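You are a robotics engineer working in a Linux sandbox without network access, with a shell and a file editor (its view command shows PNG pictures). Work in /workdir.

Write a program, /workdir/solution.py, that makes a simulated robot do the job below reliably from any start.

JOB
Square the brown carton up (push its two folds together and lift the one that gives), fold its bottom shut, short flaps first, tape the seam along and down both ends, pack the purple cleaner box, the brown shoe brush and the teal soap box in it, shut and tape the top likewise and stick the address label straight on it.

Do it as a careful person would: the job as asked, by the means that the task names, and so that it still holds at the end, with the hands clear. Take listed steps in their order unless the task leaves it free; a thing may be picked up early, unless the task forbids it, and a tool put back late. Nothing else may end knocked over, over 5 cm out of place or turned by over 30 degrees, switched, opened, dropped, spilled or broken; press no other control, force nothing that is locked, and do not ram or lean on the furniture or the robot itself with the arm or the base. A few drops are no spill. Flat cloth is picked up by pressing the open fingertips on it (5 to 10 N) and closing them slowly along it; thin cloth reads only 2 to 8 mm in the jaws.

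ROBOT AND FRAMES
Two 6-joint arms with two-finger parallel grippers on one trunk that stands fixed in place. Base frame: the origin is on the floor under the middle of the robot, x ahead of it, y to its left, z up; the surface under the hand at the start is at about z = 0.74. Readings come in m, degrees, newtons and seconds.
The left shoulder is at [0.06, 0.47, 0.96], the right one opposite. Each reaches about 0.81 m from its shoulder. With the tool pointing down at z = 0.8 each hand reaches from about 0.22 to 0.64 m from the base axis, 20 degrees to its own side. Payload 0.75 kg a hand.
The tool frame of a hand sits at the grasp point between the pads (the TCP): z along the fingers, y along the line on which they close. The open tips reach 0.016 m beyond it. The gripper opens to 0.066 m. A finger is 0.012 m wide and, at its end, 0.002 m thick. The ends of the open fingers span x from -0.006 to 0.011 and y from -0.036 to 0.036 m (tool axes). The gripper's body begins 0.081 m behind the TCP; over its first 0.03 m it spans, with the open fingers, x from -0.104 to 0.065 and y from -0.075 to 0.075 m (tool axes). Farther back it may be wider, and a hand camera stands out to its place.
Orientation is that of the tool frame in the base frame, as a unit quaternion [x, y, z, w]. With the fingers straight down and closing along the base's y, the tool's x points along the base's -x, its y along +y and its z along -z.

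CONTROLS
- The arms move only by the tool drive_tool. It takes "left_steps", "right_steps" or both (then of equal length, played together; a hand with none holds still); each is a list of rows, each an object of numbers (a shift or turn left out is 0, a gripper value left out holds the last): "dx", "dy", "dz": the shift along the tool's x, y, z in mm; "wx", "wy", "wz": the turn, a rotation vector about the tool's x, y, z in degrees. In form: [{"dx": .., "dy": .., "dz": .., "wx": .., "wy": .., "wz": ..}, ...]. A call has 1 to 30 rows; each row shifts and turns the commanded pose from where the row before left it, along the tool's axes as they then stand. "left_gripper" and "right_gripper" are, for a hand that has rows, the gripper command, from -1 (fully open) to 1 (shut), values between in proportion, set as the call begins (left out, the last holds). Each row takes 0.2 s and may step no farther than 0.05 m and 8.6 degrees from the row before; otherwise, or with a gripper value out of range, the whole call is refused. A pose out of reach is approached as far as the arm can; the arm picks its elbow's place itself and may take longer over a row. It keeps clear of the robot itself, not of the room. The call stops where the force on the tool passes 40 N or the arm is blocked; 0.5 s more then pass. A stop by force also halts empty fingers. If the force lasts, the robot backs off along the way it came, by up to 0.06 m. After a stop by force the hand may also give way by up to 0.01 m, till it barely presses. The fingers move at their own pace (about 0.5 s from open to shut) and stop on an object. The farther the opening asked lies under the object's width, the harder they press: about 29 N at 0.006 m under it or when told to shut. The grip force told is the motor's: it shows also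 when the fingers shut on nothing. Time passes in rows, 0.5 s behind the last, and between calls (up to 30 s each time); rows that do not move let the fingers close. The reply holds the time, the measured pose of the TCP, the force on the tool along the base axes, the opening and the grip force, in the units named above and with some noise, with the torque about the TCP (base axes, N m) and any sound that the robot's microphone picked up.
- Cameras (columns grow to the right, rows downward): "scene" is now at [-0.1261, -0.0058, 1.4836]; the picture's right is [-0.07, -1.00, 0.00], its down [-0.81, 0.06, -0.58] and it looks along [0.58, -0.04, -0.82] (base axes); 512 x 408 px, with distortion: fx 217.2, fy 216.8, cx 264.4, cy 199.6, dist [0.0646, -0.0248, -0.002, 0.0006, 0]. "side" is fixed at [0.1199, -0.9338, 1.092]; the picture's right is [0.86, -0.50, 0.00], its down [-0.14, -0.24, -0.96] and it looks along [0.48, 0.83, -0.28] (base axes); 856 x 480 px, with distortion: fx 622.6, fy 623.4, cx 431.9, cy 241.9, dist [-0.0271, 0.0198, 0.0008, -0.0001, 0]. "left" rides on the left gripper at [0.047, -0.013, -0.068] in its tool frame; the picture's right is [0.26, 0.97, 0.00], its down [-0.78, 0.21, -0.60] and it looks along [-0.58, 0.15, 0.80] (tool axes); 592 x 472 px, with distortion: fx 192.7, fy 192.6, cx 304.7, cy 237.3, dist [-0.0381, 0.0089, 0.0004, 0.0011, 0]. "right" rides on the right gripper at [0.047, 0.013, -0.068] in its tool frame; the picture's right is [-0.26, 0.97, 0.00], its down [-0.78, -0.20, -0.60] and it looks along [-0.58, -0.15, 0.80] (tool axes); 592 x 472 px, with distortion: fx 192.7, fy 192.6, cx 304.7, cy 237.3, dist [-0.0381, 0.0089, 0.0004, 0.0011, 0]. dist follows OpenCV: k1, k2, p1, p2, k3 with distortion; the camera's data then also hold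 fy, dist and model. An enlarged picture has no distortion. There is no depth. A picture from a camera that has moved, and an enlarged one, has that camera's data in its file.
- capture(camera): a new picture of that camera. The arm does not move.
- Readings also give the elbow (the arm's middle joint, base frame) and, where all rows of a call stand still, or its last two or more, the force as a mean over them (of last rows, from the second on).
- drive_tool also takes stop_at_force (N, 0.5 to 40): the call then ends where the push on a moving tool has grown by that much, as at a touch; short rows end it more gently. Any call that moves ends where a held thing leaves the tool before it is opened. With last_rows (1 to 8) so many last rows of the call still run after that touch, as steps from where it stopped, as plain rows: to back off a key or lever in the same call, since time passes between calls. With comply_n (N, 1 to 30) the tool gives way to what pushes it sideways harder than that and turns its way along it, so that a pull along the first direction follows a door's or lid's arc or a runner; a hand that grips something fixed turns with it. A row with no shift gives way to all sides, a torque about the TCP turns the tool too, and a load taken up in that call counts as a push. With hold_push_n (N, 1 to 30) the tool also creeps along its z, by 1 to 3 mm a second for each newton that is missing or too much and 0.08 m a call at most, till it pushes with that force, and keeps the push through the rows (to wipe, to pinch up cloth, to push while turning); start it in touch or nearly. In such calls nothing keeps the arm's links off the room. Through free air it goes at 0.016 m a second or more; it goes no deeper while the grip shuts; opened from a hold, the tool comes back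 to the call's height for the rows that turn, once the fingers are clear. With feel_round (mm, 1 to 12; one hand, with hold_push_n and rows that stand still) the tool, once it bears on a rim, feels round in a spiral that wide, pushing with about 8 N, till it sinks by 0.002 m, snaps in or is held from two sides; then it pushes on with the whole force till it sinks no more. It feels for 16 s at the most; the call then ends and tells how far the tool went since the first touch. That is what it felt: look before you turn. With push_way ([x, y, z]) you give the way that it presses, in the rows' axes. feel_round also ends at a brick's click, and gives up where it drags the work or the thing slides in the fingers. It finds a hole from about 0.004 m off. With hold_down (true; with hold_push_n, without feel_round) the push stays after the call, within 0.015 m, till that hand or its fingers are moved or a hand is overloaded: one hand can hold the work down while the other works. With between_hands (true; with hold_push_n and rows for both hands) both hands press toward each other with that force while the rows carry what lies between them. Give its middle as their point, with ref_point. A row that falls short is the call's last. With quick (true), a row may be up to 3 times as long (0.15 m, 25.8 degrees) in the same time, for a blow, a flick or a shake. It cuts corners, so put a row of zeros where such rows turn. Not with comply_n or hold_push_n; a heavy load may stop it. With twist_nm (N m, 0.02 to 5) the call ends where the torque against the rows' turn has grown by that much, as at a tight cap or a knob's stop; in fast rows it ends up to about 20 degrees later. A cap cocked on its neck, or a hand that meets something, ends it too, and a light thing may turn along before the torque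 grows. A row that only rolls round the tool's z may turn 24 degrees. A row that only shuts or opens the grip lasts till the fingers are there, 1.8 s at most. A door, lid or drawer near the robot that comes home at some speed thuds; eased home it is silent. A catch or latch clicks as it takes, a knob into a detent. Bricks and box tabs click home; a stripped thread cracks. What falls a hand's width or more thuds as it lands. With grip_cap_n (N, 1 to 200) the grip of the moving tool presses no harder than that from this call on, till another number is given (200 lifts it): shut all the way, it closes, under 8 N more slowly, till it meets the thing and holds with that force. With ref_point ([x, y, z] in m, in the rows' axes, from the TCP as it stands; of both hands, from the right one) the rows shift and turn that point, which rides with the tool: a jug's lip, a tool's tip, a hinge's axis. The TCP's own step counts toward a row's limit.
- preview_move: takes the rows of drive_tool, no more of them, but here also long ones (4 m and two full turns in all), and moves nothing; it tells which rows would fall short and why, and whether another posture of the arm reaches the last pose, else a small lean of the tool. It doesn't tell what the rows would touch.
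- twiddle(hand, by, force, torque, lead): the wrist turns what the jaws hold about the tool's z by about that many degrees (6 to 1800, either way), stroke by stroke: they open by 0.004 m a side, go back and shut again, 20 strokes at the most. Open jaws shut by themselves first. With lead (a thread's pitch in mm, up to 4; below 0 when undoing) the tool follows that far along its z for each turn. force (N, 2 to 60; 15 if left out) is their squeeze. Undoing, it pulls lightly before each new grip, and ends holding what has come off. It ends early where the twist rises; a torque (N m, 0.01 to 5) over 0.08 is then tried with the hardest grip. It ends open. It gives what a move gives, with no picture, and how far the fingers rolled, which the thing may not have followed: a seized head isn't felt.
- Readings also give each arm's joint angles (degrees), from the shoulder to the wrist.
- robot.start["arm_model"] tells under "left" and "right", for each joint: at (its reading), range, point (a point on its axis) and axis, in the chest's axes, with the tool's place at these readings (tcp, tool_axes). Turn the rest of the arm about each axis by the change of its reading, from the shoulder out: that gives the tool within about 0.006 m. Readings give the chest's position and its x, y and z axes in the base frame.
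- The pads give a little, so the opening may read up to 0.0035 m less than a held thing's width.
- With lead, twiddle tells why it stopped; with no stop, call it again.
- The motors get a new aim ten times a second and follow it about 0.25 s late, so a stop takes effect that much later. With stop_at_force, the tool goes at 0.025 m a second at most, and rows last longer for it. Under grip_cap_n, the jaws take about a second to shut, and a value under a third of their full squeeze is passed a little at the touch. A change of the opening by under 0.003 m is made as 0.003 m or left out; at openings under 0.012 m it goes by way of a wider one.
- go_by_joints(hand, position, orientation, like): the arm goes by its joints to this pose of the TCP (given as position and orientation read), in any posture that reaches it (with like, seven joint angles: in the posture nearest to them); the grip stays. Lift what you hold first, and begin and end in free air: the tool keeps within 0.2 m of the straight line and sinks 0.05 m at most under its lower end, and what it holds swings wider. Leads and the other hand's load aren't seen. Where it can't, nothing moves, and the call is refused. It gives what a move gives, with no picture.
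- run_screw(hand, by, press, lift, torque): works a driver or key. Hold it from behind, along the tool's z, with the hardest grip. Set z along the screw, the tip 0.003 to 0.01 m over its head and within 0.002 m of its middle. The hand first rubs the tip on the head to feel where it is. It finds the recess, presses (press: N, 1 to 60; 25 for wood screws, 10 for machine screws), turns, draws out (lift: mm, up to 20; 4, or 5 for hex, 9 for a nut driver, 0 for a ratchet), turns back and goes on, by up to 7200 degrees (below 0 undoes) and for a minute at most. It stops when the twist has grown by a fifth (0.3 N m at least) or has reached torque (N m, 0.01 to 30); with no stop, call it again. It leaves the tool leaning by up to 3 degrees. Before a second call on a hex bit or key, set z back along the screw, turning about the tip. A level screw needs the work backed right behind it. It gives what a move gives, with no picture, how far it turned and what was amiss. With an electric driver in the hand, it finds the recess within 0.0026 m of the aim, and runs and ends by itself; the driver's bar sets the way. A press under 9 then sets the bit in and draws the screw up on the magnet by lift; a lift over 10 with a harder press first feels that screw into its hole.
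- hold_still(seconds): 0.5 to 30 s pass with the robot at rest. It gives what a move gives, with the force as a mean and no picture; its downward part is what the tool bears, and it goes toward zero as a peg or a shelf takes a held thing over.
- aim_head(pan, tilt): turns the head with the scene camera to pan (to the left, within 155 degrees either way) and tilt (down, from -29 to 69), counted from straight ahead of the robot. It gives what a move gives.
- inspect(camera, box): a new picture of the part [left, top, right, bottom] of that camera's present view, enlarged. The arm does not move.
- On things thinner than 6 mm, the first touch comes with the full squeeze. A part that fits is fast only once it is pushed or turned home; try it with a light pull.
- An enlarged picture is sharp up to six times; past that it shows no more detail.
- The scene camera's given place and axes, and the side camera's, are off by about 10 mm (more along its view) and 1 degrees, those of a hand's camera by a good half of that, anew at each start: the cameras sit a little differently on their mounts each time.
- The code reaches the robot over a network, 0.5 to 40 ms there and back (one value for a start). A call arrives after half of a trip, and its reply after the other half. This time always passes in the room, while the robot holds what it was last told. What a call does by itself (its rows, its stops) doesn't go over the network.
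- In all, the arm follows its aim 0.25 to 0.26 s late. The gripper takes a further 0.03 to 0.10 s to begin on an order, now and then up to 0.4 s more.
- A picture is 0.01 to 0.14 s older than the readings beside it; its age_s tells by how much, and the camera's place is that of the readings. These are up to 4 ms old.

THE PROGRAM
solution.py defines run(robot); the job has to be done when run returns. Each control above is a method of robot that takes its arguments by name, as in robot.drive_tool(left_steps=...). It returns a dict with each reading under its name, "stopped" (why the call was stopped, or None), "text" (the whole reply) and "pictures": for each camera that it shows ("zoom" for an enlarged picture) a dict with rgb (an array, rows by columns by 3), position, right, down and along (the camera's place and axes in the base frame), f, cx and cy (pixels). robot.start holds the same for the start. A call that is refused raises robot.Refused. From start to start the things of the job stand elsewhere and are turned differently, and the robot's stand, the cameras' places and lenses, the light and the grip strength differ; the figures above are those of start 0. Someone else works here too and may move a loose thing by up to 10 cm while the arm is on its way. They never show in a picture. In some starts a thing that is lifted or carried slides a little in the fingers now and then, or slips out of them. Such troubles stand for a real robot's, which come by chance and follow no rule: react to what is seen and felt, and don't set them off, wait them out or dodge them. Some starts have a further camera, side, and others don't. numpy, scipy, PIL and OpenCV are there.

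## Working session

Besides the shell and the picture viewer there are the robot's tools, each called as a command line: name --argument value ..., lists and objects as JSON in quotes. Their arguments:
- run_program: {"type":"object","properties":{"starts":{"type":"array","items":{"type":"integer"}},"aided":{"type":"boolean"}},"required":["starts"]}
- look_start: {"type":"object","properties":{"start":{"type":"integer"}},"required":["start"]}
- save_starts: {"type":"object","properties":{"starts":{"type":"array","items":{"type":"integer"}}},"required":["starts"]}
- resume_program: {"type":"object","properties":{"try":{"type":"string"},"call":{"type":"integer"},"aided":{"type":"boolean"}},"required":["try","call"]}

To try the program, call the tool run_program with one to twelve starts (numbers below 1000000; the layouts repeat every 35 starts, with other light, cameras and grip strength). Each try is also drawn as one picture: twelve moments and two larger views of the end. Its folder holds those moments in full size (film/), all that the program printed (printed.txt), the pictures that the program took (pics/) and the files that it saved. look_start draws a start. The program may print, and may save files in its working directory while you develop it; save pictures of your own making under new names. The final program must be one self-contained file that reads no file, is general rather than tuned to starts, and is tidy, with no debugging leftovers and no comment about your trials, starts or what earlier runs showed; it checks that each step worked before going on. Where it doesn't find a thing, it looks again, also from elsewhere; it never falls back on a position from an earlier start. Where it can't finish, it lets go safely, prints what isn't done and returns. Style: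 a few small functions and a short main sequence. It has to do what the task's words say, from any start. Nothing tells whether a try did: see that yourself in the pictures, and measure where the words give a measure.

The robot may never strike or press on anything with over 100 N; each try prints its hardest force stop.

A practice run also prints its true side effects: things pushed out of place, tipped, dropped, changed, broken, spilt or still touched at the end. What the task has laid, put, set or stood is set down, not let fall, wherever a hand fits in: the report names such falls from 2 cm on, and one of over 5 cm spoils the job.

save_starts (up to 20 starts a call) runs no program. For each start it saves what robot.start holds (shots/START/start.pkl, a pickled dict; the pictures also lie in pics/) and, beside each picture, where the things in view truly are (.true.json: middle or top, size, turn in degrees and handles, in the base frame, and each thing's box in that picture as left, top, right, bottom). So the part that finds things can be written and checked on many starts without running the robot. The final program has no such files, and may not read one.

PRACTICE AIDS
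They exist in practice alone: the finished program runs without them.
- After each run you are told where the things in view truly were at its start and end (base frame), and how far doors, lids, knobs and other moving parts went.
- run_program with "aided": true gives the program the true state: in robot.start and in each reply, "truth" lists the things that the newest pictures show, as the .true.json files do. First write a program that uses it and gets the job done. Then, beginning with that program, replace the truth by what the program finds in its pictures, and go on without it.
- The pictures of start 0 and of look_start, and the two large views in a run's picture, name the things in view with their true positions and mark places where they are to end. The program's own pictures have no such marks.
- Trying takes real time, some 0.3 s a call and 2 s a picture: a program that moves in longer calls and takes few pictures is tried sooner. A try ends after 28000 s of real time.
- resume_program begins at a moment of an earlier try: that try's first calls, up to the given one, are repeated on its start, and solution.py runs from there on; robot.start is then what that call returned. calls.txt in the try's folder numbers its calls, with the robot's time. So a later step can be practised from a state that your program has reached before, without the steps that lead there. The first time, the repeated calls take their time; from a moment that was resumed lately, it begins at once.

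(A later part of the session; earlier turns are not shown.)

```bash
cd /workdir; ls; ls tools; ls runs | tail -20
```

```text
__pycache__
exp1.py
exp2.py
exp3.py
exp4.py
exp5.py
exp6.py
exp_gun.py
lib0.py
lib1.py
pics
runs
shots
solution.py
start0
tools
view
fric.py
fric2.py
fric3.py
fric4.py
layouts.py
mont.py
scan1.py
scan2.py
summ.py
topv.py
v.py
033_start5
034_start5
035_start5
036_start5
037_start5
038_start5
039_start5
040_start5
041_start5
042_start5
043_start5
044_start5
045_start5
046_start5
047_start5
048_start5
049_start5
050_start5
051_start5
052_start5
```

```bash
cd /workdir; cat lib0.py lib1.py
```

```text
import numpy as np, math, time, cv2
from scipy.spatial.transform import Rotation as Rot
np.set_printoptions(precision=3,suppress=True,linewidth=200)
A=lambda *v: np.array(v,float)
def rv(v): return Rot.from_rotvec(np.radians(v)).as_matrix()
def lg(R): return Rot.from_matrix(R).as_rotvec(degrees=True)
def Rz(a): return rv([0,0,a])
def Ry(a): return rv([0,a,0])
def Rx(a): return rv([a,0,0])
def unit(v): v=np.array(v,float); return v/np.linalg.norm(v)
DOWN=np.diag([-1.,1,-1])
UP=A(0,0,1)
def frame(z,y=None,x=None):
    z=unit(z)
    if y is not None: x=unit(np.cross(y,z))
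    else: x=unit(x-np.dot(x,z)*z)
    return np.column_stack([x,np.cross(z,x),z])
def pose(r,h): return np.array(r[h+'_position']), Rot.from_quat(r[h+'_orientation']).as_matrix()
SH={'left':A(.06,.47,.96),'right':A(.06,-.47,.96)}
L1,L2,L3,OFF=.3059,.3,.2,11.31
LIM=np.array([[-175,175],[-104,70],[2,178],[-175,175],[-105,126],[-175,175]])
def fk(h,q):
    s=1 if h=='right' else -1
    R1=Rz(s*q[0]); e=SH[h]+R1@Ry(q[1]+OFF)@A(0,0,L1)
    R3=R1@Ry(q[1]+q[2]); w=e+R3@A(0,0,L2)
    R=R3@Rz(s*q[3])@Ry(q[4])@Rz(s*q[5])
    return w+R[:,2]*L3,R,e,w
def ik(h,p,R,flip=False):
    s=1 if h=='right' else -1
    d=p-R[:,2]*L3-SH[h]; D=np.linalg.norm(d)
    if D>L1+L2-1e-4: return None
    a=math.degrees(math.atan2(d[1],d[0])); el=math.degrees(math.atan2(math.hypot(d[0],d[1]),d[2]))
    b=math.degrees(math.acos((L1*L1+D*D-L2*L2)/(2*L1*D))); c=180-math.degrees(math.acos((L1*L1+L2*L2-D*D)/(2*L1*L2)))
    q2=el-b-OFF; q3=c+OFF
    M=(Rz(a)@Ry(q2+q3)).T@R
    q5=math.degrees(math.acos(np.clip(M[2,2],-1,1))); q4=math.degrees(math.atan2(M[1,2],M[0,2])); q6=math.degrees(math.atan2(M[2,1],-M[2,0]))
    if flip: q5=-q5; q4+=180; q6+=180
    wr=lambda x:(x+180)%360-180
    return A(s*a,q2,q3,s*wr(q4),q5,s*wr(q6))
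def near(h,p,R,q0):
    best=None
    for fl in (False,True):
        q=ik(h,p,R,fl)
        if q is None: return None
        for j in (3,5): q[j]=q0[j]+(q[j]-q0[j]+180)%360-180
        if best is None or np.abs(q-q0).sum()<np.abs(best-q0).sum(): best=q
    return best
def margin(q): return -99 if q is None else float(np.minimum(q-LIM[:,0],LIM[:,1]-q).min())
def proj(c,P):
    P=np.asarray(P,float); d=P-c['position']; z=d@c['along']; x=d@c['right']/z; y=d@c['down']/z
    if c.get('dist') is not None:
        k1,k2,p1,p2,k3=c['dist']; r=x*x+y*y; g=1+k1*r+k2*r*r+k3*r**3
        x,y=x*g+2*p1*x*y+p2*(r+2*x*x),y*g+p1*(r+2*y*y)+2*p2*x*y
    return np.stack([c['cx']+c['f']*x,c['cy']+c.get('fy',c['f'])*y],-1)
def rays(c,uv):
    uv=np.asarray(uv,float).reshape(-1,2)
    K=np.array([[c['f'],0,c['cx']],[0,c.get('fy',c['f']),c['cy']],[0,0,1]])
    n=cv2.undistortPoints(uv[:,None],K,np.array(c['dist'],float) if c.get('dist') is not None else None)[:,0]
    return n[:,:1]*c['right']+n[:,1:]*c['down']+np.array(c['along'])
def onz(c,uv,z):
    d=rays(c,uv); return c['position']+d*((z-c['position'][2])/d[:,2:])
def load(path):
    import json
    c={k:(np.array(v) if isinstance(v,list) else v) for k,v in json.load(open(path[:-4]+'.json')).items()}
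    c['rgb']=cv2.imread(path)[:,:,::-1].copy(); return c
class Halt(Exception): pass
class Rig:
    strict=True; watch=['brown carton']
    def __init__(s,robot,cmd=None):
        s.robot=robot; s.r=robot.start; s.cmd={}; s.cams=dict(robot.start.get('pictures',{})); s.t0=time.time()
        if 'left_position' not in s.r: s.r=robot.hold_still(seconds=.5)
        for h in SH: s.cmd[h]=pose(s.r,h)
        if cmd: s.cmd.update(cmd)
    def q(s,h): return np.delete(np.array(s.r[h+'_joint angles']),2)
    def at(s,h): return pose(s.r,h)
    def go(s,left=None,right=None,mm=35,deg=8,lg_=None,rg=None,wait=0,**kw):
        W={h:(w if isinstance(w,list) else [w]) for h,w in (('left',left),('right',right)) if w is not None}
        for h,g in (('left',lg_),('right',rg)):
            if g is not None and h not in W: W[h]=[s.cmd[h]]
        N=max(len(w) for w in W.values()); rows={h:[] for h in W}; after={h:[] for h in W}; cur=dict(s.cmd)
        for k in range(N):
            n=1; D={}
            for h,w in W.items():
                p2,R2=w[min(k,len(w)-1)]; p,R=cur[h]; R2=R if R2 is None else R2
                D[h]=(np.array(p2)-p,lg(R.T@R2)); n=max(n,math.ceil(np.linalg.norm(D[h][0])*1000/mm-1e-6),math.ceil(np.linalg.norm(D[h][1])/deg-1e-6))
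            for i in range(n):
                for h,(d,w) in D.items():
                    p,R=cur[h]; rows[h].append(dict(zip(('dx','dy','dz','wx','wy','wz'),map(float,[*(R.T@d*1000/n),*(w/n)]))))
                    cur[h]=(p+d/n,R@rv(w/n)); after[h].append(cur[h])
        for h in W:
            q=s.q(h)
            for k,(p,R) in enumerate(after[h]):
                q=near(h,p,R,q)
                if margin(q)<1: raise Halt(f'IK {h} row {k}/{len(after[h])} {q} {p}')
        for h in W: rows[h]+=[{}]*wait; after[h]+=[cur[h]]*wait
        n=len(next(iter(rows.values())))
        for i in range(0,n,30):
            a={h+'_steps':v[i:i+30] for h,v in rows.items()}
            if lg_ is not None: a['left_gripper']=lg_
            if rg is not None: a['right_gripper']=rg
            s.r=s.robot.drive_tool(**a,**kw)
            for h in W: s.cmd[h]=after[h][min(i+30,n)-1]
            extra=[l for l in s.r['text'].split('\n') if not l.startswith(('time_s','left_','right_','chest','head','left joints','right joints','stops so far','stopped in'))]
            if extra: print('   !',extra)
            if 'out of reach' in s.r['text']: raise Halt('reach')
            if s.r['stopped']:
                print('   STOP',s.r['stopped'])
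                for h in W: s.cmd[h]=s.at(h)
                if 'stop_at_force' not in kw and s.strict: raise Halt(s.r['stopped'])
                return False
        return True
    def jump(s,h,p,R,like=None):
        kw={} if like is None else {'like':[float(x) for x in (*like[:2],0,*like[2:])]}
        s.r=s.robot.go_by_joints(hand=h,position=[float(x) for x in p],orientation=[float(x) for x in Rot.from_matrix(R).as_quat()],**kw); s.cmd[h]=(np.array(p),R)
    def settle(s,h,p,R,n=2,tol=.0015):
        for i in range(n):
            pm,Rm=s.at(h)
            if np.linalg.norm(pm-p)<tol: break
            s.go(**{h:(s.cmd[h][0]+p-pm,R@Rm.T@s.cmd[h][1])})
    def show(s,tag=''):
        print(f"[{s.r['time_s']}s/{time.time()-s.t0:.0f}] {tag}",*[f"{h[0]} {s.at(h)[0]} e{np.round((s.at(h)[0]-s.cmd[h][0])*1000).astype(int)} F{np.round(s.r[h+'_contact_force']).astype(int)} w{s.r[h+'_gripper_width']}" for h in SH])
    def snap(s,cam):
        r=s.robot.capture(camera=cam); s.cams[cam]=r['pictures'][cam]; s.truth=r.get('truth'); return s.cams[cam]
    def zoom(s,cam,P,size):
        if cam not in s.cams or cam in SH: s.snap(cam)
        c=s.cams[cam]; H,W=c['rgb'].shape[:2]; u,v=proj(c,P); w=min(W/2,size*c['f']/((np.array(P)-c['position'])@c['along'])); hh=w*H/W
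        u=np.clip(u,w,W-w); v=np.clip(v,hh,H-hh)
        r=s.robot.inspect(camera=cam,box=[int(u-w),int(v-hh),int(u+w),int(v+hh)]); s.truth=r.get('truth'); return r['pictures']['zoom']
    def head(s,pan,tilt): s.r=s.robot.aim_head(pan=pan,tilt=tilt); s.cams.pop('scene',None)
    def state(s,tag=''):
        T={t['name']:t for t in (s.truth or [])}
        print('   ',tag,'; '.join(f"{n[13:].replace(' flap','').replace('bottom','b').replace('top','t')} {t['now']:.0f}" for n,t in sorted(T.items()) if 'now' in t))
        for n,t in T.items():
            if n in s.watch or n not in KNOWN and 'now' not in t: print('       ',n,{k:v for k,v in t.items() if k in('centre','top','yaw','tilt','handles') or n not in KNOWN})
        return T
KNOWN=['brown carton','brown carton inside','red tape gun','purple cleaner box','brown shoe brush','teal soap box','address label','label feeder','folded teal t-shirt']

def tip(P,R): return (np.array(P)-R[:,2]*.016,R)
def guard(f):
    def run(robot):
        try: f(robot)
        except Halt as e: print('HALT',e)
    return run
from lib0 import *
import lib0
Z=.74
PLAY=A(.22,.75,.56,.31,.36,.3)
import pickle,glob
def sind(a): return math.sin(math.radians(a))
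def cosd(a): return math.cos(math.radians(a))
def gap(w): return float(np.clip(1-2*w/.066,-1,1))
def down(jaw): return Rz(jaw-90)@DOWN
def blend(a,b,t): return a[0]+(b[0]-a[0])*t,a[1]@rv(lg(a[1].T@b[1])*t)
def count(a,b,mm,deg): return max(1,math.ceil(np.linalg.norm(b[0]-a[0])*1000/mm-1e-6),math.ceil(np.linalg.norm(lg(a[1].T@b[1]))/deg-1e-6))
class Rig(lib0.Rig):
    holding=False
    def __init__(s,robot):
        super().__init__(robot); s.goal={}; s.qg={}; s.way={}; s.bias={}
        for h in SH: s.rebase(h)
        s.hist=[]; s.mem={}
        if s.r['time_s']>0:
            for f in sorted(glob.glob('/workdir/runs/*/rig.pkl'))[::-1]:
                H=[x for x in pickle.load(open(f,'rb')) if x[0]<=s.r['time_s']]
                if H and s.r['time_s']-H[-1][0]<8 and np.allclose(H[-1][1],s.r['left_position'],atol=.002) and np.allclose(H[-1][2],s.r['right_position'],atol=.002):
                    s.cmd,s.goal,s.qg,s.way,s.bias,s.mem=pickle.loads(H[-1][3]); print('state from',f); break
    def qm(s,h): return near(h,*s.at(h),s.q(h)) if ik(h,*s.at(h)) is not None else s.q(h)
    def rebase(s,h):
        s.goal[h]=s.at(h); s.qg[h]=s.qm(h); s.way[h]=np.zeros(6); s.bias[h]=np.zeros(6); s.cmd[h]=s.aim(h,s.qg[h],s.way[h])
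    def jump(s,h,p,R,like=None):
        super().jump(h,p,R,like); s.goal[h]=s.cmd[h]; s.qg[h]=near(h,p,R,s.q(h)); s.bias[h]=np.zeros(6); s.way[h]=np.zeros(6); s.keep()
    def aim(s,h,q,way):
        upper,fore=sind(q[1]+OFF),sind(q[1]+q[2]); tool=fore*cosd(q[4])+cosd(q[1]+q[2])*cosd(q[3])*sind(q[4])
        sag=A(0,1.17*upper+.68*fore+.16*tool,.32*fore+.13*tool,0,0,0)
        return fk(h,q+(PLAY+A(0,.39*abs(sag[1]),0,0,0,0))*way+s.bias[h]-sag)[:2]
    def keep(s):
        s.hist.append((s.r['time_s'],s.r['left_position'],s.r['right_position'],pickle.dumps((s.cmd,s.goal,s.qg,s.way,s.bias,s.mem)))); pickle.dump(s.hist,open('rig.pkl','wb'))
    def send(s,aims,grips={},wait=0,**kw):
        rows={h:[] for h in aims}; after={h:[] for h in aims}; cur=dict(s.cmd)
        for k in range(len(next(iter(aims.values())))):
            n=max(count(cur[h],aims[h][k],49,8.5) for h in aims)
            for h in aims:
                a=cur[h]
                for i in range(n):
                    p,R=cur[h]; cur[h]=blend(a,aims[h][k],(i+1)/n); after[h].append(cur[h])
                    rows[h].append(dict(zip(('dx','dy','dz','wx','wy','wz'),map(float,[*(R.T@(cur[h][0]-p)*1000),*lg(R.T@cur[h][1])]))))
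        for h in aims: rows[h]+=[{}]*wait; after[h]+=[cur[h]]*wait
        n=len(next(iter(rows.values())))
        for i in range(0,n,30):
            s.r=s.robot.drive_tool(**{h+'_steps':v[i:i+30] for h,v in rows.items()},**{h+'_gripper':v for h,v in grips.items()},**kw)
            for h in aims: s.cmd[h]=after[h][min(i+30,n)-1]
            extra=[l for l in s.r['text'].split('\n') if not l.startswith(('time_s','left_','right_','chest','head','left joints','right joints','stops so far','stopped in'))]
            if extra: print('   !',extra)
            if s.r['stopped'] and 'left the tool' in s.r['stopped'] and not s.holding:
                import re
                k=i+int(re.search(r'row (\d+)',s.r['stopped']).group(1))-1; print('   (let go)',k)
                for h in aims: s.cmd[h]=s.aim(h,s.qm(h),np.zeros(6))
                return s.send({h:after[h][k:] for h in aims},grips,**kw)
            if s.r['stopped'] or 'out of reach' in s.r['text']:
                print('   STOP',s.r['stopped'])
                for h in aims: s.rebase(h)
                s.keep()
                if 'stop_at_force' not in kw and s.strict: raise Halt(s.r['stopped'])
                return False
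        s.keep(); return True
    def go(s,left=None,right=None,mm=40,deg=7.5,lg_=None,rg=None,wait=0,settle=0,**kw):
        W={h:(w if isinstance(w,list) else [w]) for h,w in (('left',left),('right',right)) if w is not None}
        grips={h:v for h,v in(('left',lg_),('right',rg)) if v is not None}
        if not W: return s.send({h:[s.cmd[h]] for h in grips},grips,wait,**kw)
        for h in grips: W.setdefault(h,[s.goal[h]])
        aims={h:[] for h in W}; goal=dict(s.goal); qg=dict(s.qg); way=dict(s.way)
        for k in range(max(len(w) for w in W.values())):
            to={h:w[min(k,len(w)-1)] for h,w in W.items()}; to={h:(np.array(p),goal[h][1] if R is None else R) for h,(p,R) in to.items()}
            n=max(count(goal[h],to[h],mm,deg) for h in W)
            for i in range(n):
                q={h:near(h,*blend(goal[h],to[h],(i+1)/n),qg[h]) for h in W}
                for h in W:
                    if margin(q[h])<1.5: raise Halt(f'IK {h} way {k} row {i}/{n} {q[h]} {to[h][0]}')
                    d=q[h]-qg[h]; way[h]=np.where(np.abs(d)>.02,np.sign(d),way[h])
                if k==0 and i==0 and mm<=20 and any(np.abs((way[h]-s.way[h])*PLAY)[:3].max()>.8 for h in W):
                    for h in W: aims[h].append(s.aim(h,qg[h],way[h]))
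                for h in W: qg[h]=q[h]; aims[h].append(s.aim(h,q[h],way[h]))
            goal.update(to)
        s.goal,s.qg,s.way=goal,qg,way
        ok=s.send(aims,grips,wait,**kw)
        for i in range(settle):
            if not ok or not s.settle(list(W)): break
        return ok
    def swing(s,left=None,right=None,flip=False,**kw):
        W={}
        for h,w in(('left',left),('right',right)):
            if w is not None:
                q=ik(h,*w,flip)
                if margin(q)<2: raise Halt(f'swing {h} {q}')
                if (s.qg[h][4]<0)!=flip: s.jump(h,*w,like=q)
                W[h]=q
        n=max(1,math.ceil(max(np.abs(q-s.qg[h]).max() for h,q in W.items())/7))
        return s.go(**{h:[fk(h,s.qg[h]+(q-s.qg[h])*(i+1)/n)[:2] for i in range(n)] for h,q in W.items()},mm=45,deg=8.2,**kw)
    def settle(s,hands,tol=.0015):
        aims={}
        for h in hands:
            if np.linalg.norm(s.at(h)[0]-s.goal[h][0])<tol: continue
            e=s.qg[h]-s.qm(h); s.bias[h]=np.clip(s.bias[h]+e,-3,3); s.way[h]=np.where(np.abs(e)>.1,np.sign(e),s.way[h])
            aims[h]=[s.aim(h,s.qg[h],s.way[h])]
        if aims: s.send(aims)
        return bool(aims)
    def show(s,tag=''):
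        print(f"[{s.r['time_s']}s] {tag}",*[f"{h[0]} {s.at(h)[0]} e{np.round((s.at(h)[0]-s.goal[h][0])*1000).astype(int)} F{np.round(s.r[h+'_contact_force']).astype(int)} w{s.r[h+'_gripper_width']}" for h in SH])
def truth(g,cam='scene'):
    g.snap(cam); return {t['name']:t for t in g.truth}
def look(g,tag,P=A(.38,0,.8),size=.3):
    g.show(tag); g.zoom('scene',P,size); return g.state()
def carton(T):
    t=T['brown carton']; return A(*t['centre']),t['yaw']
def eye(h,P,frm,roll=None):
    """tool pose that puts the hand camera at frm looking at P"""
    s=1 if h=='right' else -1; C=np.column_stack([A(-.26*s,.97,0),A(-.78,-.205*s,-.6),A(-.58,-.15*s,.8)]); C=Rot.from_matrix(C).as_matrix()
    best=None
    for a in (range(0,360,20) if roll is None else [roll]):
        R=frame(np.array(P)-frm,y=A(0,0,1.)+1e-3)@Rz(a)@C.T; p=frm-R@A(.047,.013*s,-.068); m=margin(ik(h,p,R))
        sc=min(m,15)+20*(-R[2,2])-(50 if p[2]<.8 else 0)
        if best is None or sc>best[0]: best=(sc,p,R)
    return best[1:]
```

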